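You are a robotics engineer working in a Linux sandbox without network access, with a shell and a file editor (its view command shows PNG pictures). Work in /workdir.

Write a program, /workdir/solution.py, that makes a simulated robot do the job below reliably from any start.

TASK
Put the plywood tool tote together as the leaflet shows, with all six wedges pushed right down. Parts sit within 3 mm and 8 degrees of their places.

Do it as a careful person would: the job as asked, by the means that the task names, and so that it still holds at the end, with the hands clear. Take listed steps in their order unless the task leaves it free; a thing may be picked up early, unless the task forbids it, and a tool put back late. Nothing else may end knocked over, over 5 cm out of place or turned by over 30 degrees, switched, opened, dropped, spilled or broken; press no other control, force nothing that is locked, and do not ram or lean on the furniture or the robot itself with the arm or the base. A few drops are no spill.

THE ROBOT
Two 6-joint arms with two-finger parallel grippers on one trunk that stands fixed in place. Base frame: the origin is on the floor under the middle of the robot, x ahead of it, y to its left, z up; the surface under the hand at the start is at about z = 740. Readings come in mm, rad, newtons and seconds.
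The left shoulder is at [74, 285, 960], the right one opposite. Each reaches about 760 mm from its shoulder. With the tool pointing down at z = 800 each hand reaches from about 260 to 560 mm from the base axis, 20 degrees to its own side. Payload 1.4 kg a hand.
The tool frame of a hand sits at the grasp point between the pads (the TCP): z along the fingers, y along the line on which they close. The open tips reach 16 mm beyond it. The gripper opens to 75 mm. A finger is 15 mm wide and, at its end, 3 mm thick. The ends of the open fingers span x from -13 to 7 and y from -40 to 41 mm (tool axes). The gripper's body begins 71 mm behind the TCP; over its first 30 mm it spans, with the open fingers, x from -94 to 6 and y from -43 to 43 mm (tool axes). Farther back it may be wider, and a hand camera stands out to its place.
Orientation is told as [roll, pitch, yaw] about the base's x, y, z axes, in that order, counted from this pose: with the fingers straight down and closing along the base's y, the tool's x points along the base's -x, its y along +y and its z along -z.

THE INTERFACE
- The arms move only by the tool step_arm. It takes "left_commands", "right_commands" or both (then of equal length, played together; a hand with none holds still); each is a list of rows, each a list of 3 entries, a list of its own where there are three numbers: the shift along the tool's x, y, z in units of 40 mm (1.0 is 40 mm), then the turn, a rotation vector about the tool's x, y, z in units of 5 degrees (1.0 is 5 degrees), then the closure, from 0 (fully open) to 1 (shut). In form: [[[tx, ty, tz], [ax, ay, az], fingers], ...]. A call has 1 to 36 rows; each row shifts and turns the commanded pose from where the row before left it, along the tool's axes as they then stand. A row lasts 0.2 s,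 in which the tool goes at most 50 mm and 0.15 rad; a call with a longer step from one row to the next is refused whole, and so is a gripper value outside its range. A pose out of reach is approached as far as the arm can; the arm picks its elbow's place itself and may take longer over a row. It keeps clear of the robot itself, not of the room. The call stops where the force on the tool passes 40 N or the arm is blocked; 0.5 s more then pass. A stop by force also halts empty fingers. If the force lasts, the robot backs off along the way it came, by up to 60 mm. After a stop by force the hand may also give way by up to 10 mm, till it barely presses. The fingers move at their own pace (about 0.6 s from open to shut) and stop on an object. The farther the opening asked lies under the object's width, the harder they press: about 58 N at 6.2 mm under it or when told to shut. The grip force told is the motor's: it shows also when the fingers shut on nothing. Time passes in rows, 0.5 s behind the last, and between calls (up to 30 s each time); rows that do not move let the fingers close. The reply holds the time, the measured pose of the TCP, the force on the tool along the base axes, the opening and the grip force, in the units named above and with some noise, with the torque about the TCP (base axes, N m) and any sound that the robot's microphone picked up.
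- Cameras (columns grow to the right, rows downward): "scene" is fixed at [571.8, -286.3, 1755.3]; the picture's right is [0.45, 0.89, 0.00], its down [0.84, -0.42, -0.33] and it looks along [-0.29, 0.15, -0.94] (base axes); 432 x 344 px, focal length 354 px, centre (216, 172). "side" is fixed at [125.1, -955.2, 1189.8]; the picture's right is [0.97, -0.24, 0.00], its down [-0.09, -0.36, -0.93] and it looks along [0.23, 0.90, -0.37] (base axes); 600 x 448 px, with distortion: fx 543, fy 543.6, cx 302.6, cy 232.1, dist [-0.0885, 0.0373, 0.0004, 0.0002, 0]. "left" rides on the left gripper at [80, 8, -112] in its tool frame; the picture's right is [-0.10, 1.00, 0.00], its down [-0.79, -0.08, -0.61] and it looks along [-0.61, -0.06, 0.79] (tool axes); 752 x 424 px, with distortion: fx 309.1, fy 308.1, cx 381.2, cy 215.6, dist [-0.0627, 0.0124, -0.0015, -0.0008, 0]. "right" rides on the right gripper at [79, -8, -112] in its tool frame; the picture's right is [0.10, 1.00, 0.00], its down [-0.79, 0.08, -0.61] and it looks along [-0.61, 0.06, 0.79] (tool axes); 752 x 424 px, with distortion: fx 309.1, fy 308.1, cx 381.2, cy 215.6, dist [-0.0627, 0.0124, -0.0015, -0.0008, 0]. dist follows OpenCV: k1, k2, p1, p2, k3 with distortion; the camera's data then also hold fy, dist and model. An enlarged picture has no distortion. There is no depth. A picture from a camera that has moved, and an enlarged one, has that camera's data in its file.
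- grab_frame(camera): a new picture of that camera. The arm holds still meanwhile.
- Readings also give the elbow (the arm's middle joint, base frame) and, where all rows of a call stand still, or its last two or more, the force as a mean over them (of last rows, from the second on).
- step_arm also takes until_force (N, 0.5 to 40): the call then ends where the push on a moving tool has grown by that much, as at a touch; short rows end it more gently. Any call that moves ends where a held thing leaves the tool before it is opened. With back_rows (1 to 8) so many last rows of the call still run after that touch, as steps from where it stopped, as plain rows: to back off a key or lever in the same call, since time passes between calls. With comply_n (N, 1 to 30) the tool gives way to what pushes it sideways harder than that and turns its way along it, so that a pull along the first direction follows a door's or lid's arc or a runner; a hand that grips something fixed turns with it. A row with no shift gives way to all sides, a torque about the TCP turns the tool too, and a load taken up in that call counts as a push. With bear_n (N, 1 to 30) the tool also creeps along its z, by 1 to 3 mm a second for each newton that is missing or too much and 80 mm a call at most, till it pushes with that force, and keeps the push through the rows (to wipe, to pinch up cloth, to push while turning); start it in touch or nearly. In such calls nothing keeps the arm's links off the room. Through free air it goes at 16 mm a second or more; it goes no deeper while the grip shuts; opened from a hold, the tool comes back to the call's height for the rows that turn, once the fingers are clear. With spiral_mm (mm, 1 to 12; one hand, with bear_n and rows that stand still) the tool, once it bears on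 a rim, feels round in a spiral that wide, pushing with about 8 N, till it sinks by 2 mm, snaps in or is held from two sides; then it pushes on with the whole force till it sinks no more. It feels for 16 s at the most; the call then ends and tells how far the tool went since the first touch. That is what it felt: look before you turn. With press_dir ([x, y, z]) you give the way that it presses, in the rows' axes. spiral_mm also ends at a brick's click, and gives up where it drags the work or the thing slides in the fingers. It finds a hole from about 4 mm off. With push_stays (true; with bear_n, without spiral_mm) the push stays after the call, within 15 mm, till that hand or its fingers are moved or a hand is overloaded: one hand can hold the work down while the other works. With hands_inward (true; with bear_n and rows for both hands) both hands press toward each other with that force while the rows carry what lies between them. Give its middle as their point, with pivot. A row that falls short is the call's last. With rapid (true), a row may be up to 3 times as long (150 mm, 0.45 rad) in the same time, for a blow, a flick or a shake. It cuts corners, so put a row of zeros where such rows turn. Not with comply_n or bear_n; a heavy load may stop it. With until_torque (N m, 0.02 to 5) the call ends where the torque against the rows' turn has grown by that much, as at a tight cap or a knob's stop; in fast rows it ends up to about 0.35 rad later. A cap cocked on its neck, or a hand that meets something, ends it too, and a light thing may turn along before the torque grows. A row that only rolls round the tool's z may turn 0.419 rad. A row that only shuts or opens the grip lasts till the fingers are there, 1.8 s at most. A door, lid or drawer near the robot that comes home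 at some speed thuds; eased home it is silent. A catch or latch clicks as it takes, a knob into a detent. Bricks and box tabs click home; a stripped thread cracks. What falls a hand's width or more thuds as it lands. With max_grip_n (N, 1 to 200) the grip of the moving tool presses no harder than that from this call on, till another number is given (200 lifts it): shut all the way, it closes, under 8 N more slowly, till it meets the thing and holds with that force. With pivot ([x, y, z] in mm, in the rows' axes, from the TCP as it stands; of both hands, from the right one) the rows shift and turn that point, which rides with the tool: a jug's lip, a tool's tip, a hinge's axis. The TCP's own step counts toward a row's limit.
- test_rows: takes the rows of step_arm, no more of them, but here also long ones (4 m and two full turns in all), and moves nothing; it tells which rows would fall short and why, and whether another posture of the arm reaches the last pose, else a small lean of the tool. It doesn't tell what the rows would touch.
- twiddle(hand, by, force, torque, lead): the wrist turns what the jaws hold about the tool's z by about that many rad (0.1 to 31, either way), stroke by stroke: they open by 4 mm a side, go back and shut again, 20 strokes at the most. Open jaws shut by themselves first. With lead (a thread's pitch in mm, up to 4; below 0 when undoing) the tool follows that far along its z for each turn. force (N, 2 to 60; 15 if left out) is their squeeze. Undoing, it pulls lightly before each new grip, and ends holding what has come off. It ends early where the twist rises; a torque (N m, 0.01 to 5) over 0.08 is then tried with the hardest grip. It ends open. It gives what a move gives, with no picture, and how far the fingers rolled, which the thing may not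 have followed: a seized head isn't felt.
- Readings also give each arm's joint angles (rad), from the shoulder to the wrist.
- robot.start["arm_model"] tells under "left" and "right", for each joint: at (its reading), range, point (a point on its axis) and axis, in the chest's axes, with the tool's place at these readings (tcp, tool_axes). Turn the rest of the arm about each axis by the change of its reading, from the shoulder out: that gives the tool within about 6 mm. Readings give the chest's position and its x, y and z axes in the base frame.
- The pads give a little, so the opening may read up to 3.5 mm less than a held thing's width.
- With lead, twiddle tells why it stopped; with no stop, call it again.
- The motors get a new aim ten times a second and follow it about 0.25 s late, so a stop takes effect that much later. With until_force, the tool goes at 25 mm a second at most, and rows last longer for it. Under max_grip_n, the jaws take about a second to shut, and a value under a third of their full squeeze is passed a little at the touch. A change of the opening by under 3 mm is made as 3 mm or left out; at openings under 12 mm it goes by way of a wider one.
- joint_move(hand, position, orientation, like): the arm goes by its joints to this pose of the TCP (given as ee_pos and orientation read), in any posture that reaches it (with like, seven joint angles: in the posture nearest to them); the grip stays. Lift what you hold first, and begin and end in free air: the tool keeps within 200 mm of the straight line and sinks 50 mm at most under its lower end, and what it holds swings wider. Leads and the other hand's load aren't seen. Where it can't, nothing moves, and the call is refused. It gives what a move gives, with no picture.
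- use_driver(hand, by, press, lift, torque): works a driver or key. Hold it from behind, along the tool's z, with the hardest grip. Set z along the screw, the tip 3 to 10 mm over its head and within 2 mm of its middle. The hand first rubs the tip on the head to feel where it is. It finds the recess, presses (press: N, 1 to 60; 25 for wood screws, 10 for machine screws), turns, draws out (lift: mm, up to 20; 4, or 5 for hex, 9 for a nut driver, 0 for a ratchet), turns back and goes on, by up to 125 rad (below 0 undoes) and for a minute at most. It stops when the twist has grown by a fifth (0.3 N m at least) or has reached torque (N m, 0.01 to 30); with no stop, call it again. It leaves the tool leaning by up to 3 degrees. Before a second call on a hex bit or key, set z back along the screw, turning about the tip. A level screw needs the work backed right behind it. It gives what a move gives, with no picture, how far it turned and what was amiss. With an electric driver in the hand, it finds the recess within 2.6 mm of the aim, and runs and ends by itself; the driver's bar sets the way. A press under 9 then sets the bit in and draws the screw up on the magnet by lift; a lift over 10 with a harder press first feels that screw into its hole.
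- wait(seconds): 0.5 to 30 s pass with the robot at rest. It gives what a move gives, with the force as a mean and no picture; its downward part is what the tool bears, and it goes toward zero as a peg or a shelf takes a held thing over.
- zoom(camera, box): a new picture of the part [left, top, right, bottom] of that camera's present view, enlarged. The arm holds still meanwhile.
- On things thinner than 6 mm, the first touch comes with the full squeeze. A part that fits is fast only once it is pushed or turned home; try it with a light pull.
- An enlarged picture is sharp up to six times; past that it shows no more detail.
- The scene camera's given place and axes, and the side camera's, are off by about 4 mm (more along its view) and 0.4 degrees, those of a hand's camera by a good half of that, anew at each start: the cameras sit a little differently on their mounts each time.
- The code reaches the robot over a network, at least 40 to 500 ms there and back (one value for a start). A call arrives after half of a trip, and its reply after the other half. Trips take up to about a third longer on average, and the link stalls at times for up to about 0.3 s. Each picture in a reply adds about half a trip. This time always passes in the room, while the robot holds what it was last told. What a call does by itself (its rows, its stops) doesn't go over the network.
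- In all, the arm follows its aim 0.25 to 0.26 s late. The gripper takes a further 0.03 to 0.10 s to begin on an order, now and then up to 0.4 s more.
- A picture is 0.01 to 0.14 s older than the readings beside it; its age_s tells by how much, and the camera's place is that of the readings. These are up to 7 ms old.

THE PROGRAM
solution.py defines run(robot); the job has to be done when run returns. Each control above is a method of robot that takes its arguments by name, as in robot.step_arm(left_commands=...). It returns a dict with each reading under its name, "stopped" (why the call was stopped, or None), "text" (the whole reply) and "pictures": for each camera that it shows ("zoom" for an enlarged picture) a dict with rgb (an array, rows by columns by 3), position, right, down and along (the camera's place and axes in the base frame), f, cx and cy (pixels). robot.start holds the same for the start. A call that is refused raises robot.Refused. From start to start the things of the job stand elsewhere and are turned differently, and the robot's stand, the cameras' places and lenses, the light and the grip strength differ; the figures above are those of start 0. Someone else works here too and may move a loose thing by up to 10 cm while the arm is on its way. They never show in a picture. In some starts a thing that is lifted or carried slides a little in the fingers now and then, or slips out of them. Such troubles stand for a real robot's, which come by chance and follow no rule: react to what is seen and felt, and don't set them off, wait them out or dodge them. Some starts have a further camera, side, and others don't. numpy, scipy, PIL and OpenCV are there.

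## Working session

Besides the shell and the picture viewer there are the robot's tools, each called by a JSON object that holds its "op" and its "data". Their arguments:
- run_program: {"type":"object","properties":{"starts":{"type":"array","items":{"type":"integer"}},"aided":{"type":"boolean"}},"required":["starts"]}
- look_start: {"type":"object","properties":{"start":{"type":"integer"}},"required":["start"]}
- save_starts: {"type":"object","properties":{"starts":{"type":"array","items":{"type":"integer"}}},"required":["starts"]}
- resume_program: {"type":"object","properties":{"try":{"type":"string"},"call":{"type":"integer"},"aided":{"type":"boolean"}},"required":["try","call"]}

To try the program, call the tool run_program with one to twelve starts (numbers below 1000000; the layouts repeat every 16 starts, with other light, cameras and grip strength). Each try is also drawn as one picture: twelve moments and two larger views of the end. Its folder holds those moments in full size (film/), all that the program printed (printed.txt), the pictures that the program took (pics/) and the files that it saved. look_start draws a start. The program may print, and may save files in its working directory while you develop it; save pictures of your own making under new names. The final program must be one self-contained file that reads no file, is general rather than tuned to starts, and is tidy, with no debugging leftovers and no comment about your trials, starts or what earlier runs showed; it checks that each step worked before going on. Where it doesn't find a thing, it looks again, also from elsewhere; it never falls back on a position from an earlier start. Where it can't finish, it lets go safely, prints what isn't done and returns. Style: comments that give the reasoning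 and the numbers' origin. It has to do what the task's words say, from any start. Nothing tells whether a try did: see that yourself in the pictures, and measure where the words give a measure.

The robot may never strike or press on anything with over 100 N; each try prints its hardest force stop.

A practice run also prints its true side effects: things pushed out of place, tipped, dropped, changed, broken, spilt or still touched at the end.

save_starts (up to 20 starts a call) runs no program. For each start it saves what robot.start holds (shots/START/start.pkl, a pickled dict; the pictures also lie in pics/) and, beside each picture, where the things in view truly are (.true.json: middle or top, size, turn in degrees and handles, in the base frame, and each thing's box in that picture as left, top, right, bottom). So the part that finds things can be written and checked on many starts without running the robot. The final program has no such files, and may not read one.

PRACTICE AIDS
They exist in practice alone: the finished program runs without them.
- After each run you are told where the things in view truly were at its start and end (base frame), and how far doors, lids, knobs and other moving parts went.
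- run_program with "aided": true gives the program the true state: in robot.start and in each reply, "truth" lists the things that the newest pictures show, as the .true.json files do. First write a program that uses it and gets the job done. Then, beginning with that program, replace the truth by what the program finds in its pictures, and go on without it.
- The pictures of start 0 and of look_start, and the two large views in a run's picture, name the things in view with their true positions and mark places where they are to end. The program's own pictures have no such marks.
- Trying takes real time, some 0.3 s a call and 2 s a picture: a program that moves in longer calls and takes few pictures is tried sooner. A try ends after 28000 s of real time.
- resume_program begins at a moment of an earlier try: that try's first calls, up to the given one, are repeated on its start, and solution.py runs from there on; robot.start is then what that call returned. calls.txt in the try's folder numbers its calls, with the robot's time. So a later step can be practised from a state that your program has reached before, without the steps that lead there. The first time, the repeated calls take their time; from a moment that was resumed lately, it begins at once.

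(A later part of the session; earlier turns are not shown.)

```bash
cd /workdir; cat src/f_find.py src/g_bench.py
```

```text
# ---------------------------------------------------------------------------
# Finding things whose place is not known
# ---------------------------------------------------------------------------

GRID = 3.0          # mm between the places tried
TURNS = 12          # directions into which edges are sorted


def edge_maps(picture, xs, ys, z):
    """How much each grid point of the level plane z looks like an edge, for each direction of its normal."""
    points = np.stack(list(np.meshgrid(xs, ys, indexing="ij")) + [np.full((len(xs), len(ys)), z)], -1)
    pixels, depth = picture.project(points)
    shown = picture.within(pixels, depth, 3)
    cell = GRID * picture.f[0] / np.median(depth[shown]) if shown.any() else 1.0
    flat = picture.sample(cv2.GaussianBlur(picture.tones, (0, 0), max(0.3 * cell, 0.1)), pixels)
    gx, gy = np.gradient(flat, axis=(0, 1))
    xx, xy, yy = (gx * gx).sum(2), (gx * gy).sum(2), (gy * gy).sum(2)
    maps = []
    for angle in np.arange(TURNS) * np.pi / TURNS:
        c, s = np.cos(angle), np.sin(angle)
        across = c * c * xx + 2 * c * s * xy + s * s * yy
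        like = (across / (across + 0.04 ** 2) * (across / (xx + yy + 1e-9)) ** 4 * shown).astype(np.float32)
        like = cv2.dilate(like, np.ones((3, 3), np.uint8))
        # An edge counts for less where there are many, as on the leaflet.
        maps.append(np.round(100 * (like - cv2.blur(like, (13, 13)))).astype(np.int16))
    return maps


def likely_places(picture, members, area, turns, keep=4):
    """The best poses on the table, within area (x0, x1, y0, y1) and between two turns, for shapes at poses relative to one another."""
    bodies = [Body("", shape, T) for shape, T in members]
    rows = []
    for body in bodies:
        T, e = body.T, body.shape.edge
        e = np.hstack([apply(T, e[:, :3])] + [e[:, k:k + 3] @ T[:3, :3].T for k in (3, 6, 9)])
        rows.append(e[(np.abs(e[:, 5]) < 0.01) & (np.maximum(e[:, 8], e[:, 11]) > 0.4)])
    rows = np.vstack(rows)
    rows = rows[unhidden(3000 * Z, rows[:, :3], bodies)]
    levels, counts = np.unique(rows[:, 2].round(), return_counts=True)
    levels = levels[counts >= 0.04 * len(rows)]
    rows = rows[np.isin(rows[:, 2].round(), levels)]
    rows = rows[np.random.default_rng(0).permutation(len(rows))[:110]]
    rim = int(norm(rows[:, :2], axis=1).max() / GRID) + 2
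    xs, ys = (np.arange(a - rim * GRID, b + rim * GRID, GRID) for a, b in (area[:2], area[2:]))
    maps = {z: edge_maps(picture, xs, ys, TABLE + z) for z in levels}
    nx, ny = len(xs) - 2 * rim, len(ys) - 2 * rim
    best, best_yaw = np.full((nx, ny), -10 ** 4, np.int16), np.zeros((nx, ny))
    for yaw in np.arange(*turns, 2 * GRID / (rim * GRID)):
        R = rot(Z * yaw)
        cells = np.round(rows[:, :3] @ R[:2].T / GRID).astype(int) + rim
        bins = np.round((np.arctan2(rows[:, 4], rows[:, 3]) + yaw + np.pi / 2) / np.pi * TURNS).astype(int) % TURNS
        total = np.zeros((nx, ny), np.int16)
        for (i, j), k, z in zip(cells, bins, rows[:, 2].round()):
            total += maps[z][k][i:i + nx, j:j + ny]
        best_yaw[total > best] = yaw
        best = np.maximum(best, total)
    places = []
    for _ in range(keep):
        i, j = np.unravel_index(best.argmax(), best.shape)
        places.append(flat_pose(xs[i + rim], ys[j + rim], TABLE, best_yaw[i, j]))
        best[max(i - 3, 0):i + 4, max(j - 3, 0):j + 4] = -10 ** 4
    return places


def redness(picture):
    """From -1 to 1: how far each pixel has the wedges' reddish brown rather than the table's tan."""
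    r, g, b = cv2.split(np.log(cv2.GaussianBlur(picture.rgb.astype(np.float32), (0, 0), 1.0) + 6))
    # Light and shade move a colour along one line of these two ratios; the wedges lie 0.12 to 0.22 off it.
    off = (r - g) - 0.5 * (g - b)
    return np.clip((off - picture.camera.tan - 0.08) / 0.04, -1, 1)


def usual_tan(picture):
    r, g, b = cv2.split(np.log(cv2.GaussianBlur(picture.rgb.astype(np.float32), (0, 0), 1.0) + 6))
    return np.median(((r - g) - 0.5 * (g - b))[(r - g > 0.15) & (g - b > 0.15)])


def silhouette(picture, T, scale=1.0):
    """A wedge at T as a small mask, with the pixel of its upper left corner."""
    hulls = [picture.project(apply(T, solid))[0] * scale for solid in WEDGE.solids]
    corner = np.vstack(hulls).min(0).astype(int)
    mask = np.zeros(np.minimum(np.vstack(hulls).max(0).astype(int) - corner + 2, 2000)[::-1], np.uint8)
    for hull in hulls:
        cv2.fillConvexPoly(mask, cv2.convexHull(((hull - corner) * 16).astype(np.int32)), 1, shift=4)
    return mask, corner


def covered(picture, poses):
    """Which pixels wedges at these poses cover."""
    mask = np.zeros(picture.size[::-1], np.uint8)
    for T in poses:
        for solid in WEDGE.solids:
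            pixels, depth = picture.project(apply(T, solid))
            if depth.min() > 25:
                cv2.fillConvexPoly(mask, cv2.convexHull((pixels * 16).astype(np.int32)), 1, shift=4)
    return mask


def on_ray(picture, pixel, z):
    eye, ray = picture.camera.T[:3, 3], picture.rays([pixel])[0]
    return eye + ray * (z - eye[2]) / min(ray[2], -1e-3)


# A loose wedge stands on its tip or lies on a wide or a narrow face: the turn, and the height of its frame.
WEDGE_LIES = [(np.eye(3), SHANK), (rot(Y * np.pi / 2), 6.0), (rot(X * np.pi / 2), 8.0)]


def wedge_guesses(picture, evidence, pixel, level):
    """For each way to lie on the level, the two poses near the pixel that cover most of the evidence."""
    scale = min(1.0, 1.5 * norm(on_ray(picture, pixel, level) - picture.camera.T[:3, 3]) / picture.f[0])
    reach = 70
    corner = (np.asarray(pixel) * scale).astype(int) - reach
    patch = cv2.warpAffine(cv2.GaussianBlur(evidence, (0, 0), 0.4 / scale),
                           np.array([[scale, 0, -corner[0]], [0, scale, -corner[1]]]), (2 * reach, 2 * reach))
    guesses = []
    for k, (R, height) in list(enumerate(WEDGE_LIES))[int(level > TABLE):]:     # one that fell there won't stand
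        rated = []
        for yaw in np.arange(0, 360 if k else 180, 10) * DEG:
            mask, at = silhouette(picture, pose(on_ray(picture, pixel, level + height), rot(Z * yaw) @ R), scale)
            if max(mask.shape) < 2 * reach:
                _, gain, _, place = cv2.minMaxLoc(cv2.matchTemplate(patch, mask.astype(np.float32), cv2.TM_CCORR))
                origin = on_ray(picture, pixel + (corner + place - at) / scale, level + height)
                rated.append((gain, yaw, pose(origin, rot(Z * yaw) @ R)))
        rated.sort(key=lambda r: -r[0])
        others = [r for r in rated if abs(np.sin((r[1] - rated[0][1]) / (2 if k else 1))) > 0.4]
        guesses += [r[2] for r in rated[:1] + others[:1]]
    return guesses


def leaflet_edge(picture, near, hiders):
    """The pose of the leaflet's lower edge: the line behind the point near where white paper begins."""
    rgb = cv2.blur(picture.rgb.astype(np.float32), (2, 2)) + 6
    paper = (np.log(rgb[..., 0] / rgb[..., 2]) < 0.3) * np.clip(rgb.min(2) / np.percentile(rgb.min(2), 97), 0, 1)
    along, back = np.meshgrid(np.arange(-520, 521, 8.0), np.arange(0, 330, 3.0))
    best = (0, None)
    for yaw in np.arange(-24, 25, 1.5) * DEG:
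        frame = flat_pose(near[0], near[1], TABLE, yaw)
        points = apply(frame, np.stack([back, along, 0 * back], -1))
        pixels, depth = picture.project(points)
        seen = picture.within(pixels, depth) & unhidden(picture.camera.T[:3, 3], points.reshape(-1, 3), hiders).reshape(back.shape)
        white = picture.sample(paper.astype(np.float32), pixels) * seen
        # Paper behind the line and none before it, over the leaflet's 420 mm.
        step = cv2.filter2D(white, -1, np.outer([-1] * 6 + [0] + [1, 1, 1, 0.5, 0.3, 0.2], np.ones(53)), borderType=cv2.BORDER_CONSTANT)
        i, j = np.unravel_index(step.argmax(), step.shape)
        best = max(best, (step[i, j] / 212, frame @ pose((back[i, j], along[i, j], 0))), key=lambda b: b[0])
    return best[1] if best[0] > 0.15 else None


# ---------------------------------------------------------------------------
# The bench: what is known to be on it, looking at it, and moving over it
# ---------------------------------------------------------------------------

# What the joints' clearances leave a built-in part: mm along and degrees about its own axes.
PLAY = {END: ((0.5, 0.5, 0), (0.3, 0, 0.3)), SIDE: ((0.5, 0.6, 0.2), (0.7, 0, 0.3)), DIVIDER: ((0.6, 0.6, 0.2), (0.7, 0, 0.4)),
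        BAR: ((1.0, 0.6, 0.4), (0, 0, 0.3)), WEDGE: ((0.4, 0.3, 0.3), (0, 0, 0))}


def clearance(centres, radii, bodies, most=30.0, table=True):
    """The room, up to most, between each ball (poses, balls) and the table or any of the bodies."""
    points, radii = centres.reshape(-1, 3), np.tile(radii, len(centres))
    room = np.minimum(points[:, 2] - TABLE - radii, most) if table else np.full(len(points), float(most))
    low, high = points.min(0) - most - radii.max(), points.max(0) + most + radii.max()
    for body in bodies:
        T, shape = body.T, body.shape
        middle = apply(T, shape.middle)
        if norm(middle - np.clip(middle, low, high)) < shape.radius:
            local = apply(inv(T), points)
            near = np.maximum(shape.low - local, local - shape.high).max(1) - radii < most
            if near.any():
                room[near] = np.minimum(room[near], shape.distance(local[near]) - radii[near])
    return room.reshape(centres.shape[:2])


def travel_time(a, b):
    """A rough measure, in rad, of the way between angles."""
    return (np.abs(a - b) * (1.5, 1.5, 1.2, 1, 1, 1)).max(-1)


class Bench:
    def __init__(self, robot):
        start = robot.start
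        self.robot = robot
        self.arms = left, right = Arm(robot, "left"), Arm(robot, "right")
        left.other, right.other = right, left
        self.scene = Body("scene", None, camera_pose(start["pictures"]["scene"]))
        self.lenses = {name: lens_of(start["pictures"][name]) for name in ("scene", "left", "right")}
        self.trunk = Body("trunk", TRUNK, pose(start["chest position"]), margin=5)
        for camera in (self.scene, left.camera, right.camera):
            camera.tan = usual_tan(Picture(start["pictures"][camera.name], camera))
        self.things = []
        self.missing = []       # parts that have gone astray, each where it was last known
        self.doubted = set()    # things that a picture has not shown in their place
        self.random = np.random.default_rng(0)

    # Looking

    def group(self, root):
        return [thing for thing in self.things if thing.rides_on(root)]

    def hiders(self):
        return self.things + [self.trunk] + self.arms[0].bodies + self.arms[1].bodies

    def zoom_box(self, camera, points, margin):
        """The part of the camera's picture that holds the points with margin mm around them."""
        whole = Picture(self.lenses[camera.name], camera)
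        pixels, depth = whole.project(np.atleast_2d(points))
        low, high = pixels.min(0), pixels.max(0)
        share = ((high - low + 2 * margin * whole.f / max(depth.min(), 50)) / whole.size).max()
        half = np.clip(share, 1 / 6, 1) * whole.size / 2        # a picture is sharp up to six times
        middle = np.clip((low + high) / 2, half, whole.size - half)
        return np.r_[middle - half, middle + half].round()

    def picture(self, camera, points=None, margin=30):
        if points is None:
            return Picture(self.robot.grab_frame(camera=camera.name)["pictures"][camera.name], camera)
        box = self.zoom_box(camera, points, margin).astype(int).tolist()
        return Picture(self.robot.zoom(camera=camera.name, box=box)["pictures"]["zoom"], camera)

    def imagined(self, camera, points=None, margin=30):
        lens = self.lenses[camera.name]
        if points is not None:
            box = self.zoom_box(camera, points, margin)
            times = lens["size"][0] / (box[2] - box[0])
            lens = {"f": lens["f"] * times, "cx": (lens["cx"] - box[0]) * times, "cy": (lens["cy"] - box[1]) * times,
                    "size": lens["size"]}
        return Picture(lens, camera)

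    def in_view(self, pictures):
        return [thing for thing in self.things if thing.shape is not LEAFLET and any(
            p.within(*p.project(apply(thing.T, thing.shape.outline))).sum() > 3 for p in pictures)]

    def count_seen(self, picture, body):
        """How many of the body's edge points the picture should show."""
        return len(Fit([picture], [body], self.hiders(), {}, 0)._points(picture)[0])

    def freedoms(self, pictures, shown, free):
        """Besides the free bodies, the hands are loose, the tote's parts have their play, and
        the things on the table are a little loose even where nothing has moved them."""
        bases = {t: on_table(t.slack, t.slack / 2) for t in self.things if t.parent is None and any(s.rides_on(t) for s in shown)}
        bases.update({t: loose(*PLAY[t.shape], t.T) for t in shown if t.home is not None})
        bases.update({a.hand: a.looseness() for a in self.arms if a.held in shown or any(p.camera is a.camera for p in pictures)})
        return {**bases, **free}

    def fit(self, pictures, free=None, tries=2):
        """Puts the hands, the free bodies and all else in view where the pictures show them."""
        shown, free = self.in_view(pictures), free or {}
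        if not shown:
            raise Trouble("nothing known is in view")
        for part in shown:
            if part.home is not None and part not in free:
                part.local = part.home
        bases = self.freedoms(pictures, shown, free)
        fit = Fit(pictures, shown, self.hiders(), bases, tries)
        pushed = {root: self.pushed_to(fit, root) for root in bases if root in self.things and root.parent is None}
        if any(T is not None for T in pushed.values()):
            fit.undo()
            for root, T in pushed.items():
                root.T = root.T if T is None else T
            fit = Fit(pictures, shown, self.hiders(), bases, tries)
        for arm in self.arms:
            if arm.hand in bases:
                span = fit.spans[fit.free.index(arm.hand)]
                arm.learn(bases[arm.hand], fit.z[span], fit.spread[span, span])
        if fit.agrees(shown, 100, 0.65):        # a fit that is good as a whole also shows what has gone from its place
            self.doubted |= {t for t in shown if fit.seen(t)[0] >= 25 and fit.seen(t)[1] < 0.35}
            self.doubted -= {t for t in shown if fit.agrees([t], 25, 0.6)}
        return fit

    def pushed_to(self, fit, root):
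        """Where a thing is, if the fit found few of its edges and clearly more are found up to 30 mm away."""
        group = [thing for thing in fit.shown if thing.rides_on(root)]
        count, share = fit.seen(*group)
        if count < 25 or share > 0.7:
            return None
        wider = Fit(fit.pictures, group, self.hiders(), {root: on_table(11, 25 if root.shape is WEDGE else 4)}, 4)
        T = root.T
        wider.undo()
        return T if wider.agrees(group, 25, max(share + 0.15, 0.62)) else None

    # Moving

    def obstacles(self, arm, but=(), other=True):
        bodies = [t for t in self.things if t is not arm.held and t not in but] + [self.trunk]
        return bodies + arm.other.bodies if other else [b for b in bodies if b is not arm.other.held]

    def room(self, arm, q, bodies, table=True):
        """The least room round the arm and what it holds, at each of the angles q."""
        return clearance(*arm.balls(q, arm.opening), bodies, table=table).min(1)

    def raised(self, arm, q, height):
        """Angles that have the hand so much higher, drawn in as far as that needs."""
        T = forward(q, arm.foot)[0]
        inward = unit((arm.foot - T[:3, 3]) * (1, 1, 0))
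        tried = inverse(np.array([shifted(T, height * Z + back * inward) for back in range(0, 200, 20)]), arm.foot)
        good = spare(tried) > min(spare(q), 5 * DEG) - DEG
        return tried[good.argmax()] if good.any() else q

    def escape(self, arm, q, bodies):
        """Steps of a few mm out of a tight place, each the best of many for room and height, till 45 mm are free."""
        def merit(qs):
            room = clearance(*arm.balls(qs, arm.opening), bodies, 50).min(1)
            return room + 0.25 * forward(qs, arm.foot)[0][:, 2, 3], room

        steps = [q]
        while len(steps) < 25 and merit(steps[-1][None])[1][0] < 45:
            tried = steps[-1] + self.random.uniform(-1, 1, (120, 6)) * np.array([1, 1, 1.5, 2, 2, 3]) * DEG
            tried = np.vstack([steps[-1], tried[spare(tried) > min(spare(steps[-1]), 3 * DEG)]])
            steps.append(tried[merit(tried)[0].argmax()])
        return steps

    def is_clear(self, arm, corners, bodies):
        """Whether the way through the corners keeps 20 mm clear, or gains room from where it begins and ends."""
        path = np.vstack([corners[0]] + [np.linspace(a, b, int(travel_time(a, b) / (2.5 * DEG)) + 2)[1:]
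                                         for a, b in zip(corners, corners[1:])])
        gone = np.r_[0, np.cumsum(travel_time(path[1:], path[:-1]))]
        room = self.room(arm, path, bodies)
        return (room >= np.minimum(np.minimum(room[0] + 60 * gone, room[-1] + 60 * (gone[-1] - gone)), 20) - 1).all()

    def route(self, arm, goal, bodies):
        """Corners of a free way by the joints, or None. The straight way is tried first, then ever
        higher ones; then the same from outside the tight places at either end, and with detours."""
        if self.is_clear(arm, [arm.q, goal], bodies):
            return [goal]
        for tight in (False, True):
            out, back = (self.escape(arm, q, bodies) if tight else [q] for q in (arm.q, goal))
            ways = [[out[-1], self.raised(arm, out[-1], a), self.raised(arm, back[-1], b), back[-1]]
                    for a, b in itertools.product((0, 50, 110, 190), repeat=2)]
            detours = [way[:2] + [(way[1] + way[2]) / 2 + self.random.normal(0, (0.35, 0.4, 0.3, 0.4, 0.4, 0.5))] + way[2:]
                       for way in ways * 12 * tight]
            for options in (ways, [way for way in detours if spare(way[2]) > 0.1]):
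                for way in sorted(options, key=lambda w: travel_time(np.array(w[1:]), np.array(w[:-1])).sum()):
                    if self.is_clear(arm, way, bodies):
                        return out[1:] + way[1:-1] + back[::-1]
        return None

    def go_by(self, arm, corners):
        if not corners:
            raise Trouble(f"the {arm.side} arm has no free way")
        must(arm.follow(corners, lambda qs: self.room(arm, qs, self.obstacles(arm))))

    def travel(self, arm, goal, unseen=()):
        """Takes the arm to the angles, after sending the other away if that is in the way."""
        bodies = self.obstacles(arm) + list(unseen)
        corners = self.room(arm, goal, arm.other.bodies, table=False)[0] > 20 and self.route(arm, goal, bodies)
        if not corners and not arm.other.busy:
            self.park(arm.other)
            corners = self.route(arm, goal, bodies)
        self.go_by(arm, corners)

    def park(self, arm, swing=15):
        """Draws the arm in with the fingers down, 280 mm over the table, swung so far to its own side."""
        goal = np.array([arm.sign * swing, -20, 105, 85, 0, 0]) * DEG
        if travel_time(arm.q, goal) > 4 * DEG:
            self.go_by(arm, self.route(arm, goal, self.obstacles(arm)))

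    def viewpoints(self, arm, point, near, far, lowest):
        """Angles at which the hand's camera has the point in the free part of its picture."""
        count = 6000
        low, high = (-np.pi, lowest * DEG, -np.pi, -20 * DEG, -22 * DEG), (np.pi, np.pi / 2, np.pi, 0, 22 * DEG)
        azimuth, height, spin, tip, pan = self.random.uniform(low, high, (count, 5)).T
        toward = Rotation.from_euler("ZYZ", np.c_[azimuth, np.pi / 2 + height, spin])
        T = np.tile(np.eye(4), (count, 1, 1))
        T[:, :3, :3] = (toward * Rotation.from_euler("XY", np.c_[tip, pan])).as_matrix()
        T[:, :3, 3] = point - toward.apply(Z) * self.random.uniform(near, far, (count, 1))
        q = arm.reach(T @ inv(arm.camera.local))
        return q[spare(q) > 10 * DEG]

    def best_of(self, arm, options, is_free, cost, count=30):
        """Of the first options that are free, taken by their nearness, the one whose cost
        is least while the arm is imagined there."""
        way = travel_time(options, arm.q)
        order = np.argsort(way + self.random.uniform(0, 1.5, len(way)))
        best, rated = (np.inf, None), 0
        for chunk in np.array_split(order[:1200], 40):
            for k in chunk[is_free(options[chunk])] if len(chunk) and rated < count else []:
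                arm.show(options[k])
                best = min(best, (cost() + 0.15 * way[k], k), key=lambda b: b[0])
                rated += 1
        arm.show(arm.q, arm.aim - arm.q)
        return None if best[1] is None else options[best[1]]

    def go_and_see(self, arm, points, near, far, lowest=45, unknown=0):
        """Brings the hand's camera to where it sees most of the points. Things not found yet may be so high."""
        def missed():
            view = self.imagined(arm.camera)
            seen = view.within(*view.project(points), 15) & unhidden(arm.camera.T[:3, 3], points, self.hiders())
            return 4 * (1 - seen.mean())

        if arm.opening < 75 and not arm.held:
            arm.set_opening(75)
        unseen = [Body("", Shape([box(150, 900, -700, 700, TABLE - 50, TABLE + unknown)]))] if unknown else []
        bodies = self.obstacles(arm, other=arm.other.busy) + unseen
        q = self.best_of(arm, self.viewpoints(arm, points.mean(0), near, far, lowest),
                         lambda qs: self.room(arm, qs, bodies) > 25, missed, 60)
        if q is None:
            raise Trouble(f"the {arm.side} camera can't get a view")
        self.travel(arm, q, unseen)
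        return self.picture(arm.camera)
```

```bash
cd /workdir; cat src/h_survey.py
```

```text
# ---------------------------------------------------------------------------
# Taking stock of the bench
# ---------------------------------------------------------------------------

WORK_AREA = np.array([165, 760, -620, 620])     # what the arms can reach of the table
HOLDER_SLOTS = {END: 55.0, SIDE: 0.0, DIVIDER: -55.0}


def corners_of(bodies):
    return np.vstack([apply(b.T, b.shape.corners) for b in bodies])


def around(point, reach):
    """The part of the work area within reach of the point."""
    area = np.repeat(point[:2], 2) + reach * np.array([-1, 1, -1, 1])
    return np.clip(area, np.repeat(WORK_AREA[::2], 2), np.repeat(WORK_AREA[1::2], 2))


class Survey(Bench):
    def of(self, shape):
        return [thing for thing in self.things if thing.shape is shape]

    def overview(self):
        for arm in self.arms:
            if not arm.busy:
                self.park(arm, 105)
        return self.picture(self.scene)

    def hand_view(self, arm, points, near=260, unknown=0):
        """A picture of the points by the hand's camera, with the hand's pose put right by it."""
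        picture = self.go_and_see(arm, points, near, near + 80, 50, unknown)
        if self.in_view([picture]):
            self.fit([picture], tries=3)
        return picture

    def hand_views(self, area, unknown):
        """Pictures by the hands' cameras that together cover the area, from its middle outward."""
        spots = [np.linspace(a, b, 2 * int((b - a) / 300) + 3)[1::2] for a, b in (area[:2], area[2:])]
        middle = area.reshape(2, 2).mean(1)
        for x, y in sorted(itertools.product(*spots), key=lambda spot: norm(spot - middle)):
            points = np.array([(x + a, y + b, TABLE) for a in (-100, 0, 100) for b in (-100, 0, 100)])
            for arm in sorted(self.arms, key=lambda a: -a.sign * y):
                try:
                    if not arm.held:
                        yield self.hand_view(arm, points, 340, unknown)
                        break
                except Trouble:
                    pass

    def spot(self, picture, group, area, turns):
        """Looks for a group of bodies, the first of which carries the others, in the picture."""
        root, before = group[0], group[0].T
        lie = inv(flat_pose(*before[:2, 3], TABLE, heading(before)))
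        members = [(body.shape, lie @ body.T) for body in group]
        new = [body for body in group if body not in self.things]
        self.things += new
        for place in likely_places(picture, members, area, turns):
            root.T = place @ members[0][1]
            zoom = self.picture(picture.camera, corners_of(group), 40)
            if Fit([zoom], group, self.hiders(), {root: on_table(8, 3)}).agrees(group, 60, 0.55):
                self.fit([zoom], {root: on_table(2, 1)})
                return zoom
        root.T = before
        self.things = [thing for thing in self.things if thing not in new]
        return None

    def survey(self):
        for arm in self.arms:
            # The open fingers, always in view, show how the camera sits on the hand.
            picture = Picture(self.robot.start["pictures"][arm.side], arm.camera)
            fingers = [Body("finger", finger.shape, finger.T) for finger in arm.fingers]
            if not Fit([picture], fingers, fingers, {arm.camera: loose(2.3, 0.23)}).agrees(fingers, 60, 0.7):
                raise Trouble(f"the {arm.side} camera doesn't show its fingers")
        overview = self.overview()
        self.floor, self.block, self.rest = Body("floor", FLOOR), Body("block", BLOCK), Body("rest", REST)
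        self.bar = Body("bar", BAR, pose(27 * Z), self.rest)
        wanted = [(group, WORK_AREA, (0, np.pi)) for group in ([self.floor], [self.block], [self.rest, self.bar])]
        for half in ((60, 620), (-620, -60)):
            holder = Body("holder", HOLDER)
            panels = [Body(name, shape, pose((0, y, 9)), holder)
                      for name, (shape, y) in zip(("end", "side", "divider"), HOLDER_SLOTS.items())]
            wanted.append(([holder] + panels, np.r_[WORK_AREA[:2], half], (0, 2 * np.pi)))
        for group, _, _ in wanted:
            group[0].T = pose(TABLE * Z)
        zooms = [zoom for zoom in (self.spot(overview, *want) for want in wanted) if zoom]
        if not zooms:
            raise Trouble("none of the parts is to be seen")
        roots = [thing for thing in self.things if thing.parent is None]
        self.fit(zooms, {self.scene: loose((4, 4, 6), 0.4), **{root: on_table(6, 1) for root in roots}})
        behind = max(thing.T[0, 3] for thing in roots if thing.shape is not HOLDER)
        edge = leaflet_edge(overview, (behind, np.mean([root.T[1, 3] for root in roots])), self.hiders())
        self.things += [Body("leaflet", LEAFLET, edge)] if edge is not None else []
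        for group, area, turns in wanted:
            if group[0] not in self.things and not any(self.spot(p, group, area, turns) for p in self.hand_views(area, 165)):
                raise Trouble(f"the {group[0].name} is not to be seen")
        if self.floor.T[1, 0] < 0:      # from here on the floor's x points to the robot's left
            self.floor.T = self.floor.T @ HALF_TURN
        stretch = np.array([(x, y, 20) for x in np.linspace(-200, 200, 9) for y in (-60, 0, 60)])
        stretch = apply(self.block.T, stretch)
        self.spot_wedges(self.picture(self.scene, stretch, 10))
        for arm in self.arms:
            self.spot_wedges(self.hand_view(arm, stretch[arm.sign * (stretch[:, 1] - stretch[:, 1].mean()) > -60], unknown=50))
        self.find_wedges(self.block.T[:3, 3])

    def lose(self, part):
        part.ride_on(None)
        part.home = None
        self.things.remove(part)
        self.missing.append(part)

    def is_there(self, part):
        """Whether a close picture from above, or else from a hand, shows the part where it is thought to be."""
        points = corners_of([part])
        for arm in [None] + sorted(self.arms, key=lambda a: -a.sign * part.T[1, 3]):
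            if arm and not arm.held:
                self.hand_view(arm, apply(part.T, part.shape.outline), 200)
            count, share = self.fit([self.picture(arm.camera if arm else self.scene, points, 60)]).seen(part)
            if count >= 25 and not 0.4 < share < 0.6:
                return share > 0.5
        return True

    def take_stock(self):
        """Finds again whatever has been moved or dropped."""
        overview = self.overview()
        for root in [self.floor, self.block, self.rest] + self.of(HOLDER):
            group = [root] + [thing for thing in self.group(root) if thing is not root]
            if not self.fit([self.picture(self.scene, corners_of(group), 40)], {root: on_table(3, 1.5)}).agrees(group, 30, 0.5):
                area, turns = around(root.T[:3, 3], 130), heading(root.T) + np.array([-50, 50]) * DEG
                if not self.spot(overview, group, area, turns) and not any(
                        self.spot(picture, group, area, turns) for picture in self.hand_views(area, 165)):
                    raise Trouble(f"the {root.name} is not to be seen")
        for part in [thing for thing in self.things if thing in self.doubted]:
            if not self.is_there(part):
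                self.lose(part)
        self.doubted = set()
        while self.missing:
            part = self.missing[0]
            if part.shape is not WEDGE:
                raise Trouble(f"the {part.name} is lost")
            self.find_wedges(part.T[:3, 3])
            self.missing.pop(0)

    # Wedges

    def find_wedges(self, near):
        """Looks on, first round the point near, till all six wedges are known."""
        def views():
            yield self.overview()
            yield from self.hand_views(around(near, 140), 50)
            yield from self.hand_views(WORK_AREA, 50)

        pictures = views()
        while len(self.of(WEDGE)) < 6:
            picture = next(pictures, None)
            if picture is None:
                raise Trouble("a wedge is not to be found")
            self.spot_wedges(picture)

    def unexplained(self, picture):
        """The picture's redness, but for the wedges that are known."""
        known = covered(picture, [wedge.T for wedge in self.of(WEDGE)])
        return redness(picture) * (1 - cv2.dilate(known, np.ones((5, 5), np.uint8)))

    def spot_wedges(self, picture):
        """Takes a close look at each red patch of the picture and adds the wedges that it finds."""
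        tried = np.zeros(picture.size[::-1], np.uint8)
        eye, leaflets = picture.camera.T[:3, 3], self.of(LEAFLET)
        while len(self.of(WEDGE)) < 6:
            red = cv2.morphologyEx((self.unexplained(picture) > 0.3).astype(np.uint8), cv2.MORPH_OPEN, np.ones((2, 2)))
            patches = []
            for k, (*_, size) in enumerate((found := cv2.connectedComponentsWithStats(red * (1 - tried)))[2][1:], 1):
                point = on_ray(picture, found[3][k], TABLE + 25)
                area = size * (norm(point - eye) / picture.f[0]) ** 2       # a head's top has 192 square mm
                if (80 < area < 5000 and (np.abs(around(point, 0)[::2] - point[:2]) < 25).all()
                        and unhidden(eye, point[None], leaflets + [self.trunk])[0]):
                    patches.append((min(area, 300), k))
            if not patches:
                return
            patch = (found[1] == max(patches)[1]).astype(np.uint8)
            pixel = cv2.minMaxLoc(cv2.distanceTransform(patch, cv2.DIST_L2, 3))[3]
            wedge = self.identify(picture.camera, on_ray(picture, pixel, TABLE + 25))
            tried |= cv2.circle(patch * (wedge is None), pixel, 2, 1, -1).astype(np.uint8)

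    def identify(self, camera, point):
        """Adds the wedge that the camera sees toward the point, if a close picture shows clearly how it lies."""
        picture = self.picture(camera, point, 45)
        eye, pixel = camera.T[:3, 3], picture.project(point)[0]
        evidence = self.unexplained(picture)
        # Where something stands before the place, a lack of red says nothing.
        grid = np.mgrid[0:picture.size[1]:4, 0:picture.size[0]:4]
        rays = picture.rays(grid[::-1].reshape(2, -1).T)
        free = unhidden(eye, eye + rays / norm(rays, axis=1)[:, None] * norm(point - eye), self.hiders())
        free = cv2.resize(free.reshape(grid.shape[1:]).astype(np.float32), tuple(picture.size.tolist()))
        evidence = np.maximum(evidence, -free)
        hole = loose((0.8, 0.6, 0), (1.5, 1.5, 4), self.block.T)
        guesses = [(T, self.block, hole) for T in self.free_holes()
                   if norm(cross(apply(T, 13 * Z) - eye, unit(point - eye))) < 45]
        for level in TABLE + np.array([0, 9, 28, DECK_Z]):
            if self.bears(on_ray(picture, pixel, level + 8), level, 25):
                guesses += [(T, None, on_table(1.5, 6)) for T in wedge_guesses(picture, evidence, pixel, level)
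                            if self.bears(apply(T, 8 * Z), level, 2) and self.is_vacant(T)]
        best = (0, None)
        for T, parent, play in guesses:
            wedge = Body("wedge", WEDGE, T)
            fit = Fit([picture], [wedge], self.hiders() + [wedge], {wedge: play}, 1)
            mask = covered(picture, [wedge.T]) > 0
            gain = evidence[mask].sum() * (norm(point - eye) / picture.f[0]) ** 2
            clear = fit.agrees([wedge], 22, 0.5) and evidence[mask].sum() > 0.5 * np.abs(evidence[mask]).sum()
            # Being in a hole explains the same patch with fewer free numbers.
            rating = gain + 15 * fit.score + 100 * bool(parent)
            if rating > best[0]:
                wedge.ride_on(parent)
                best = (rating, wedge if clear and gain > 120 else None)
        if best[1]:
            self.things.append(best[1])
        return best[1]

    def free_holes(self):
        holes = [self.block.T @ pose((x, 0, 28)) for x in BLOCK_HOLES]
        return [T for T in holes if all(norm(wedge.T[:3, 3] - T[:3, 3]) > 10 for wedge in self.of(WEDGE))]

    def bears(self, point, level, reach):
        """Whether there is a surface at that level within reach of the point."""
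        under = np.array([(*point[:2], level - 2)]) + reach * np.array([(0, 0, 0), X, -X, Y, -Y])
        return level == TABLE or any(((t.shape.distance(apply(inv(t.T), under)) < 0) &
                                      (t.shape.distance(apply(inv(t.T), under + 4 * Z)) > 0)).any() for t in self.things)

    def is_vacant(self, T):
        return clearance(apply(shifted(T, 3 * Z), WEDGE.outline)[None], np.zeros(len(WEDGE.outline)), self.things).min() > -3
```

```bash
cd /workdir; cat src/i_plan.py
```

```text
# ---------------------------------------------------------------------------
# Choosing a hand and a grasp
# ---------------------------------------------------------------------------

# T is the hand in the part's frame and width the part's between the pads; come and span are the same
# before the fingers shut. Depth is the way from where the fingertips first pass the part.
GRASP = np.dtype([("T", float, (4, 4)), ("width", float), ("come", float, (4, 4)), ("span", float), ("depth", float), ("cost", float)])


def pinches(shape, tips, axis, width, leans, cost, down=-Z):
    """Grasps that close along axis with the fingertips at one of the tips, turned about that axis
    by leans (degrees) from the direction down. Those are left out where the part is in the hand's way."""
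    grasps = []
    for tip, lean, y in itertools.product(np.array(tips, float), leans, (axis, -axis)):
        z = rot(axis * lean * DEG) @ down
        backs = np.arange(160.0)
        depth = backs[shape.distance(tip - np.outer(backs, z)) < 5].max()
        T = pose(tip - FINGERTIP * z, np.c_[cross(y, z), y, z])
        grasps.append((T, width, T, width, depth, cost(tip, lean)))
    grasps = np.array(grasps, GRASP)
    centres, radii = hand_balls(width + 2.0, len(grasps))
    room = shape.distance(carried(grasps["T"], centres).reshape(-1, 3)).reshape(len(grasps), -1) - 1.2 * radii
    return grasps[room.min(1) > 0.5]


def bar_grasps(axis, width, down, rolls):
    """Far out the hand can only point outward. It may come rolled round the bar by up to some
    10 degrees less than the angle of the bar's diagonal; the shutting pads then roll the bar flat."""
    flat = pinches(BAR, [x * X + 7 * down for x in (-124, 124)], axis, width, range(-60, 61, 10), lambda tip, lean: abs(lean) / 100, down)
    grasps, rolls = np.tile(flat, len(rolls)), np.repeat(rolls, len(flat)) * DEG
    grasps["come"][:, :3] = Rotation.from_rotvec(np.outer(rolls, X)).as_matrix() @ grasps["T"][:, :3]
    grasps["span"] = width * np.cos(rolls) + (36 - width) * np.abs(np.sin(rolls))
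    grasps["cost"] += 2 * np.abs(rolls)
    return grasps


def backed(hands, way):
    """Hand poses drawn back along the fingers."""
    hands = hands.copy()
    hands[..., :3, 3] -= np.asarray(way)[..., None] * hands[..., :3, 2]
    return hands


def upright(tip, lean):
    return tip[2] / 60 + abs(tip[0]) / 60 + abs(lean) / 100


# The fingertips touch first, so they are put near the line of the push that seats the part.
GRASPS = {
    END: pinches(END, [(0, 0, z) for z in (70, 85, 100)], Y, 9, range(-50, 51, 10), upright),
    SIDE: pinches(SIDE, [(x, 0, z) for x in (-60, 0, 60) for z in (22, 32)], Y, 9, range(-60, 61, 10), upright),
    DIVIDER: pinches(DIVIDER, [(0, 0, 22), (0, 0, 32)], Y, 9, range(-60, 61, 10), upright),
    BAR: np.concatenate([bar_grasps(Y, 20, -Z, [0, -13, 13, -26, 26]),
                         bar_grasps(Z, 16, Y, [-22, -30, -38]), bar_grasps(Z, 16, -Y, [22, 30, 38])]),
    WEDGE: np.concatenate([pinches(WEDGE, [(x, 0, z) for x in (-3, 0, 3) for z in (10, 16)], Y, 16, range(-100, 101, 5),
                                   lambda tip, lean: tip[2] / 30 + abs(tip[0]) / 10),
                           pinches(WEDGE, [(0, y, z) for y in (-3, 0, 3) for z in (10, 16)], X, 12, range(-130, 131, 5),
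                                   lambda tip, lean: tip[2] / 30 + abs(tip[1]) / 10)] +
                          # One that lies close to something may have to be taken by either end of its head.
                          [pinches(WEDGE, [(0, 0, 3), (0, 0, 23)], axis, width, [s * a for s in (1, -1) for a in range(70, 131, 10)],
                                   lambda tip, lean: 1.2) for axis, width in ((Y, 16), (X, 12))])}
GAPE = 16.0     # how much wider than the part the fingers come and go
HOVER = 35.0    # how far from the part they wait for the first look

# For each kind of seat: the part's points that have to meet their openings, the mm left to go
# at each such meeting, and the newtons that push it home, try after try.
JOINTS = {"end": ([(-TENON_Y, 0, 30), (TENON_Y, 0, 30)], [38], (5, 7, 8)),
          "wedge": ([(0, 0, -SHANK)], [SHANK], (12, 18, 26)),
          "side": ([(-END_X, 0, 0), (END_X, 0, 0)], [54, 27], (4, 8, 14)),
          "divider": ([(-SIDE_Y, 0, 0), (SIDE_Y, 0, 0)], [54, 27], (4, 8, 14)),
          "bar": ([(138, 0, 0)], [247, 38], (0, 0, 0, 0, 0)),
          "block": ([(0, 0, -SHANK)], [SHANK], (2, 5)),
          "holder": ([(-30, 0, 0), (30, 0, 0)], [16], (2, 5)),
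          "rest": ([(-70, 0, 0), (70, 0, 0)], [0], (1.5,)),
          "table": ([(0, 0, 0)], [0], (1.5,))}
# A part may go in askew, which gains the arm 4 mm of reach a degree, and be let go before it
# binds. The height that it turns about; then degrees of tilt and of yaw, and the mm left to go.
WEDGE_ASKEW = (-5, [(tilt, yaw, min(abs(tilt) + 1.3 * abs(yaw), 14) * (abs(tilt) > 3 or yaw != 0))
                    for tilt in (-3, 0, 3, 6, 9, 12) for yaw in (0, -4, 4, -8, 8)])
ASKEW = {"wedge": WEDGE_ASKEW, "block": WEDGE_ASKEW, "bar": (0, [(0, 0, 0), (2, 0, 0), (4, 0, 0)]),
         "rest": (0, [(0, 0, 0)] + [(s * tilt, 0, tilt / 8) for tilt in (13, 26, 35) for s in (1, -1)]),
         "side": (50, [(0, 0, 0), (2, 0, 0), (4, 0, 12), (6, 0, 16), (9, 0, 19), (12, 0, 21)])}
# What the ends sweep as they go on, with room for the hands, in the floor's frame.
BUILDING_ROOM = Shape([box(-200, 200, -100, 100, 0, 150)])


class Seat:
    """Where a part belongs on a body, and the straight way (in that body's axes) by which it gets there."""

    def __init__(self, kind, shape, on, local, way=-Z, left=0.0, cost=0.0):
        self.kind, self.shape, self.on, self.local, self.way = kind, shape, on, local, way
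        keys, self.gates, self.pushes = JOINTS[kind]
        self.keys = np.array(keys, float) * (np.sign(local[:3, 0] @ way) if kind == "bar" else 1)
        self.depth, self.left, self.cost = self.gates[0], left, cost
        self.part, self.tries = None, 0

    def is_done(self):
        return self.part is not None and self.part.home is not None

    def aside(self):
        """Where a part waits beside its way in: an end clear of the table, a wedge clear of the end."""
        return 8.0 * Z * (self.kind == "end") + 6 * np.sign(self.local[0, 3]) * self.on.T[:3, 0] * (self.kind == "wedge")

    def facing(self, part):
        """The seat, straight, for the part the way round that it is."""
        return max(self.ways()[:2], key=lambda way: np.trace(way.at()[:3, :3].T @ part.T[:3, :3]))

    def direction(self):
        return self.on.T[:3, :3] @ self.way

    def at(self, short=0.0):
        return shifted(self.on.T @ self.local, -short * self.direction())

    def ways(self):
        """The seat with the part either way round, straight first and then ever more askew."""
        height, options = ASKEW.get(self.kind, (0, [(0, 0, 0)]))
        outward = np.sign(self.on.T[0, 1]) * X      # turning about this swings the part's foot away from the robot
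        ways = []
        for tilt, yaw, left in options:
            turn = (outward * tilt + Z * yaw) * DEG
            T = twisted(self.local, np.r_[0, 0, 0, turn], apply(self.local, height * Z))
            cost = abs(tilt) / (5 if self.depth else 20) + abs(yaw) / 4 + 0.5 * bool(left)
            way = rot(turn) @ self.way if self.depth else self.way
            ways += [Seat(self.kind, self.shape, self.on, T @ half, way, left, cost) for half in (np.eye(4), HALF_TURN)]
        return sorted(ways, key=lambda way: way.cost)


class Planner(Survey):
    def strain(self, arm, hands, opening, bodies, allow):
        """How ill each hand pose suits the arm: near 0 with room all round, infinite where it doesn't fit.
        The margins that are asked for shrink as allow goes from 0 to 1."""
        cost = np.full(len(hands), np.inf)
        q = arm.reach(hands)
        left = spare(q) / DEG
        able = left > 5 - 4 * allow
        if able.any():
            centres, radii = arm.balls(q[able], np.broadcast_to(opening, len(hands))[able], load=False)
            # The fingertips are placed by sight; farther from them, errors of angle add up.
            need = 1.2 + 0.06 * norm(centres - carried(hands[able], FINGERTIP * Z[None]), axis=2)
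            room = (clearance(centres, radii, bodies) - np.minimum(need, 14)).min(1)
            cost[able] = np.where(room > -2.5 * allow, np.exp(-np.maximum(room, -3) / 4), np.inf) + 1.5 * np.exp(-(left[able] - 5) / 10)
        return cost

    def rate(self, arm, stages, bodies, allow=0.0):
        """The worst strain over the stages, each hand poses and openings."""
        worst = np.zeros(len(stages[0][0]))
        for hands, opening in stages:
            k = np.isfinite(worst)
            if k.any():
                worst[k] = np.maximum(worst[k], self.strain(arm, hands[k], np.broadcast_to(opening, len(k))[k], bodies, allow))
        return worst

    def is_blind(self, arm, hands, point, bodies):
        """At which of the hand poses the bodies hide the point from the hand's camera."""
        return ~unhidden(point, (hands @ arm.camera.local)[:, :3, 3], bodies)

    def rate_taking(self, arm, part, grasps, allow=0.0):
        hands, wide = part.T @ grasps["come"], grasps["span"] + GAPE
        stages = [(backed(hands, share * (grasps["depth"] + HOVER)), wide) for share in (0, 1, 0.33, 0.67)]
        stages += [(shifted(hands, up * Z), grasps["width"]) for up in (15, 30)]
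        bodies = self.obstacles(arm, [part], other=False)
        costs = self.rate(arm, stages, bodies, allow)
        if part.shape is WEDGE:     # it is small enough to be hidden altogether
            costs += sum(2.5 * self.is_blind(arm, poses, apply(part.T, 16 * Z) + 4 * Z, bodies) for poses, _ in stages[:2])
        return costs

    def rate_seating(self, arm, part, way, grasps, allow=0.0):
        hands = way.at(way.left) @ grasps["T"]
        stages = [(backed(hands, share * (grasps["depth"] + 15)), grasps["width"] + GAPE) for share in (0, 1, 0.5)]
        stages += [(way.at(short) @ grasps["T"], grasps["width"]) for short in np.linspace(way.left, way.depth + 15, 4)[1:]]
        bodies = self.obstacles(arm, [part], other=False)
        costs = self.rate(arm, stages, bodies, allow)
        if way.kind in ("wedge", "block"):
            # The camera should see the tip over its hole; within 20 degrees of the wedge's axis the head hides it.
            over = way.at(SHANK + 6)
            eyes = (grasps["T"] @ arm.camera.local)[:, :3, 3] + SHANK * Z
            costs += 1.5 * self.is_blind(arm, over @ grasps["T"], apply(over, -SHANK * Z), bodies)
            costs += 0.6 * (eyes[:, 2] > np.cos(20 * DEG) * norm(eyes, axis=1))
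        if way.kind == "bar":       # it is pushed from its rear end
            costs[grasps["T"][:, 0, 3] * way.keys[0, 0] > 0] = np.inf
        return 1.5 * costs + way.cost

    def shunning(self, arm, hands):
        """A cost for hand poses within some 50 mm and 20 degrees of one at which a move has failed."""
        costs = np.zeros(len(hands))
        for T in arm.failures:
            squared_angle = 3 - (hands[:, :3, :3] * T[:3, :3]).sum((1, 2))
            costs += 2.5 * np.exp(-(norm(hands[:, :3, 3] - T[:3, 3], axis=1) / 50) ** 2 - squared_angle / (20 * DEG) ** 2)
        return costs

    def plan(self, parts, seats, allow=0.0):
        """For each part and seat that one grip can join: cost, arm, grasp, and the way into the seat."""
        plans, grasps = {}, GRASPS[seats[0].shape] if seats else None
        takings = [np.array([self.rate_taking(arm, part, grasps, allow) + self.shunning(arm, part.T @ grasps["come"]) for part in parts])
                   + grasps["cost"] for arm in self.arms] if parts and seats else []
        for seat in seats:
            for way in seat.ways():
                for arm, taking in zip(self.arms, takings):
                    # Grasps that can't better any plan so far are not rated.
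                    best = np.array([plans.get((part, seat), (np.inf,))[0] for part in parts])
                    able = (taking + way.cost + 0.5 < np.minimum(best, best.min() + 3)[:, None]).any(0)
                    if able.any():
                        costs = (taking[:, able] + self.rate_seating(arm, parts[0], way, grasps[able], allow) +
                                 self.shunning(arm, way.at() @ grasps["T"][able]))
                        for part, row, least in zip(parts, costs, best):
                            if row.min() < least:
                                plans[part, seat] = (row.min(), arm, grasps[able][row.argmin()], way)
        return plans

    def hole_seats(self):
        return [Seat("block", WEDGE, self.block, inv(self.block.T) @ T) for T in self.free_holes()]

    def seats(self):
        """The leaflet's steps 2 to 7; within a step the order is free, and the bar may go in from either end."""
        floor, across = self.floor, rot(Z * np.pi / 2)
        return [[Seat("end", END, floor, pose((s * END_X, 0, 0), across), -s * X) for s in (1, -1)],
                [Seat("wedge", WEDGE, floor, pose((s * HOLE_X, t * TENON_Y, DECK_Z))) for s in (1, -1) for t in (1, -1)],
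                [Seat("side", SIDE, floor, pose((0, s * SIDE_Y, DECK_Z))) for s in (-1, 1)],
                [Seat("divider", DIVIDER, floor, pose((s * DIVIDER_X, 0, DECK_Z), across)) for s in (1, -1)],
                [Seat("bar", BAR, floor, pose((0, 0, WINDOW_Z)), s * X) for s in (1, -1)],
                [Seat("wedge", WEDGE, self.bar, pose((s * HOLE_X, 0, 8))) for s in (1, -1)]]

    def spare_parts(self, shape):
        return [part for part in self.of(shape) if not any(seat.part is part for step in self.steps for seat in step)]

    def open_seats(self):
        """What is left of the first step that isn't done."""
        for step in self.steps:
            todo = [seat for seat in step if not seat.is_done()]
            if len(todo) > (step[0].kind == "bar"):
                return todo
        return []

    def rest_seats(self):
        """The bar lies safely on its rest, whose posts are 140 mm apart, up to 45 mm off the middle."""
        return [Seat("rest", BAR, self.rest, pose((x, 0, 27))) for x in (0, -25, 25, -45, 45)]

    def table_seats(self, lies):
        """Places on the table for a wedge, well away from all else and from the tote to come."""
        places = self.random.uniform((230, -480, -np.pi), (560, 480, np.pi), (600, 3))
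        poses = np.array([pose((x, y, TABLE + height), rot(Z * yaw) @ R)
                          for (x, y, yaw), (R, height) in zip(places, itertools.cycle(lies))])
        bodies = self.things + [self.trunk, Body("", BUILDING_ROOM, self.floor.T)]
        room = clearance(carried(poses, WEDGE.outline), np.zeros(len(WEDGE.outline)), bodies, table=False).min(1)
        return [Seat("table", WEDGE, Body("table"), T) for T in poses[room > 25][:90]]

    def plan_among(self, things, *arguments):
        """The plans that there would be if these things stood on the bench."""
        now, self.things = self.things, things
        try:
            return self.plan(*arguments)
        finally:
            self.things = now

    def by_way_of(self, parts, stops, seats, allow, things):
        """The first of two moves that bring a part to one of the seats, with a change of grip at one of the stops."""
        moves, tried = [], set()
        for (part, stop), plan in sorted(self.plan(parts, stops, allow).items(), key=lambda item: item[1][0]):
            if stop not in tried and len(moves) < 4 and len(tried) < 30:
                tried.add(stop)
                others = [thing for thing in things if thing is not part]
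                onward = self.plan_among(others, [Body(part.name, part.shape, stop.at())], seats, allow)
                moves += [(plan[0] + min(o[0] for o in onward.values()), (part, stop) + plan)] if onward else []
        return min(moves, key=lambda move: move[0])[1] if moves else None

    def tidying_move(self, allow):
        """Loose wedges go into their block first: there they are out of the ends' way, can't be knocked over,
        and stand as the seats want them. The bar is moved while it can be reached, if the tote will hide it."""
        wedges, holes = [w for w in self.spare_parts(WEDGE) if w.parent is not self.block], self.hole_seats()
        plans = self.plan(wedges, holes, allow)
        if plans:
            key = min(plans, key=lambda k: plans[k][0])
            return key + plans[key]
        # One that lies badly is laid down at a better angle, from where it goes into a hole or at least onto its tip.
        move = wedges and (self.by_way_of(wedges, self.table_seats(WEDGE_LIES), holes, allow, self.things) or
                           self.by_way_of(wedges, self.table_seats(WEDGE_LIES[1:]), self.table_seats(WEDGE_LIES[:1])[:30], allow, self.things))
        if move or any(seat.part for seat in self.steps[0]):
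            return move
        later = [Body("", seat.shape, seat.local, seat.on) for step in self.steps[:4] for seat in step]
        later += [thing for thing in self.things if thing.shape not in (END, SIDE, DIVIDER)]
        if not self.plan_among(later, [self.bar], self.steps[4], allow):
            return self.by_way_of([self.bar], self.rest_seats(), self.steps[4], allow, later)
        return None

    def building_move(self, allow):
        todo = self.open_seats()
        parts = self.spare_parts(todo[0].shape)
        plans = self.plan(parts, todo, allow)
        if not plans:
            stops = self.hole_seats() if todo[0].shape is WEDGE else self.rest_seats() if todo[0].shape is BAR else []
            return self.by_way_of(parts, stops, todo, allow, self.things)
        if todo[0].kind == "bar":
            key = min(plans, key=lambda k: plans[k][0])
        else:
            # Of the best way to share the parts out, the hardest move comes first, while there is most room.
            shares = min(itertools.permutations(parts, len(todo)),
                         key=lambda share: sum(plans.get(key, (20,))[0] for key in zip(share, todo)))
            key = max((key for key in zip(shares, todo) if key in plans), key=lambda k: plans[k][0])
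        return key + plans[key]

    def next_move(self):
        """Part, seat, cost, arm, grasp and way. Narrower margins are taken only where the full ones give nothing."""
        for kind_of_move, allow in itertools.product((self.tidying_move, self.building_move), (0.0, 0.6)):
            move = kind_of_move(allow)
            if move:
                return move
        raise Trouble(f"no hand can bring a {self.open_seats()[0].kind} to its place")
```

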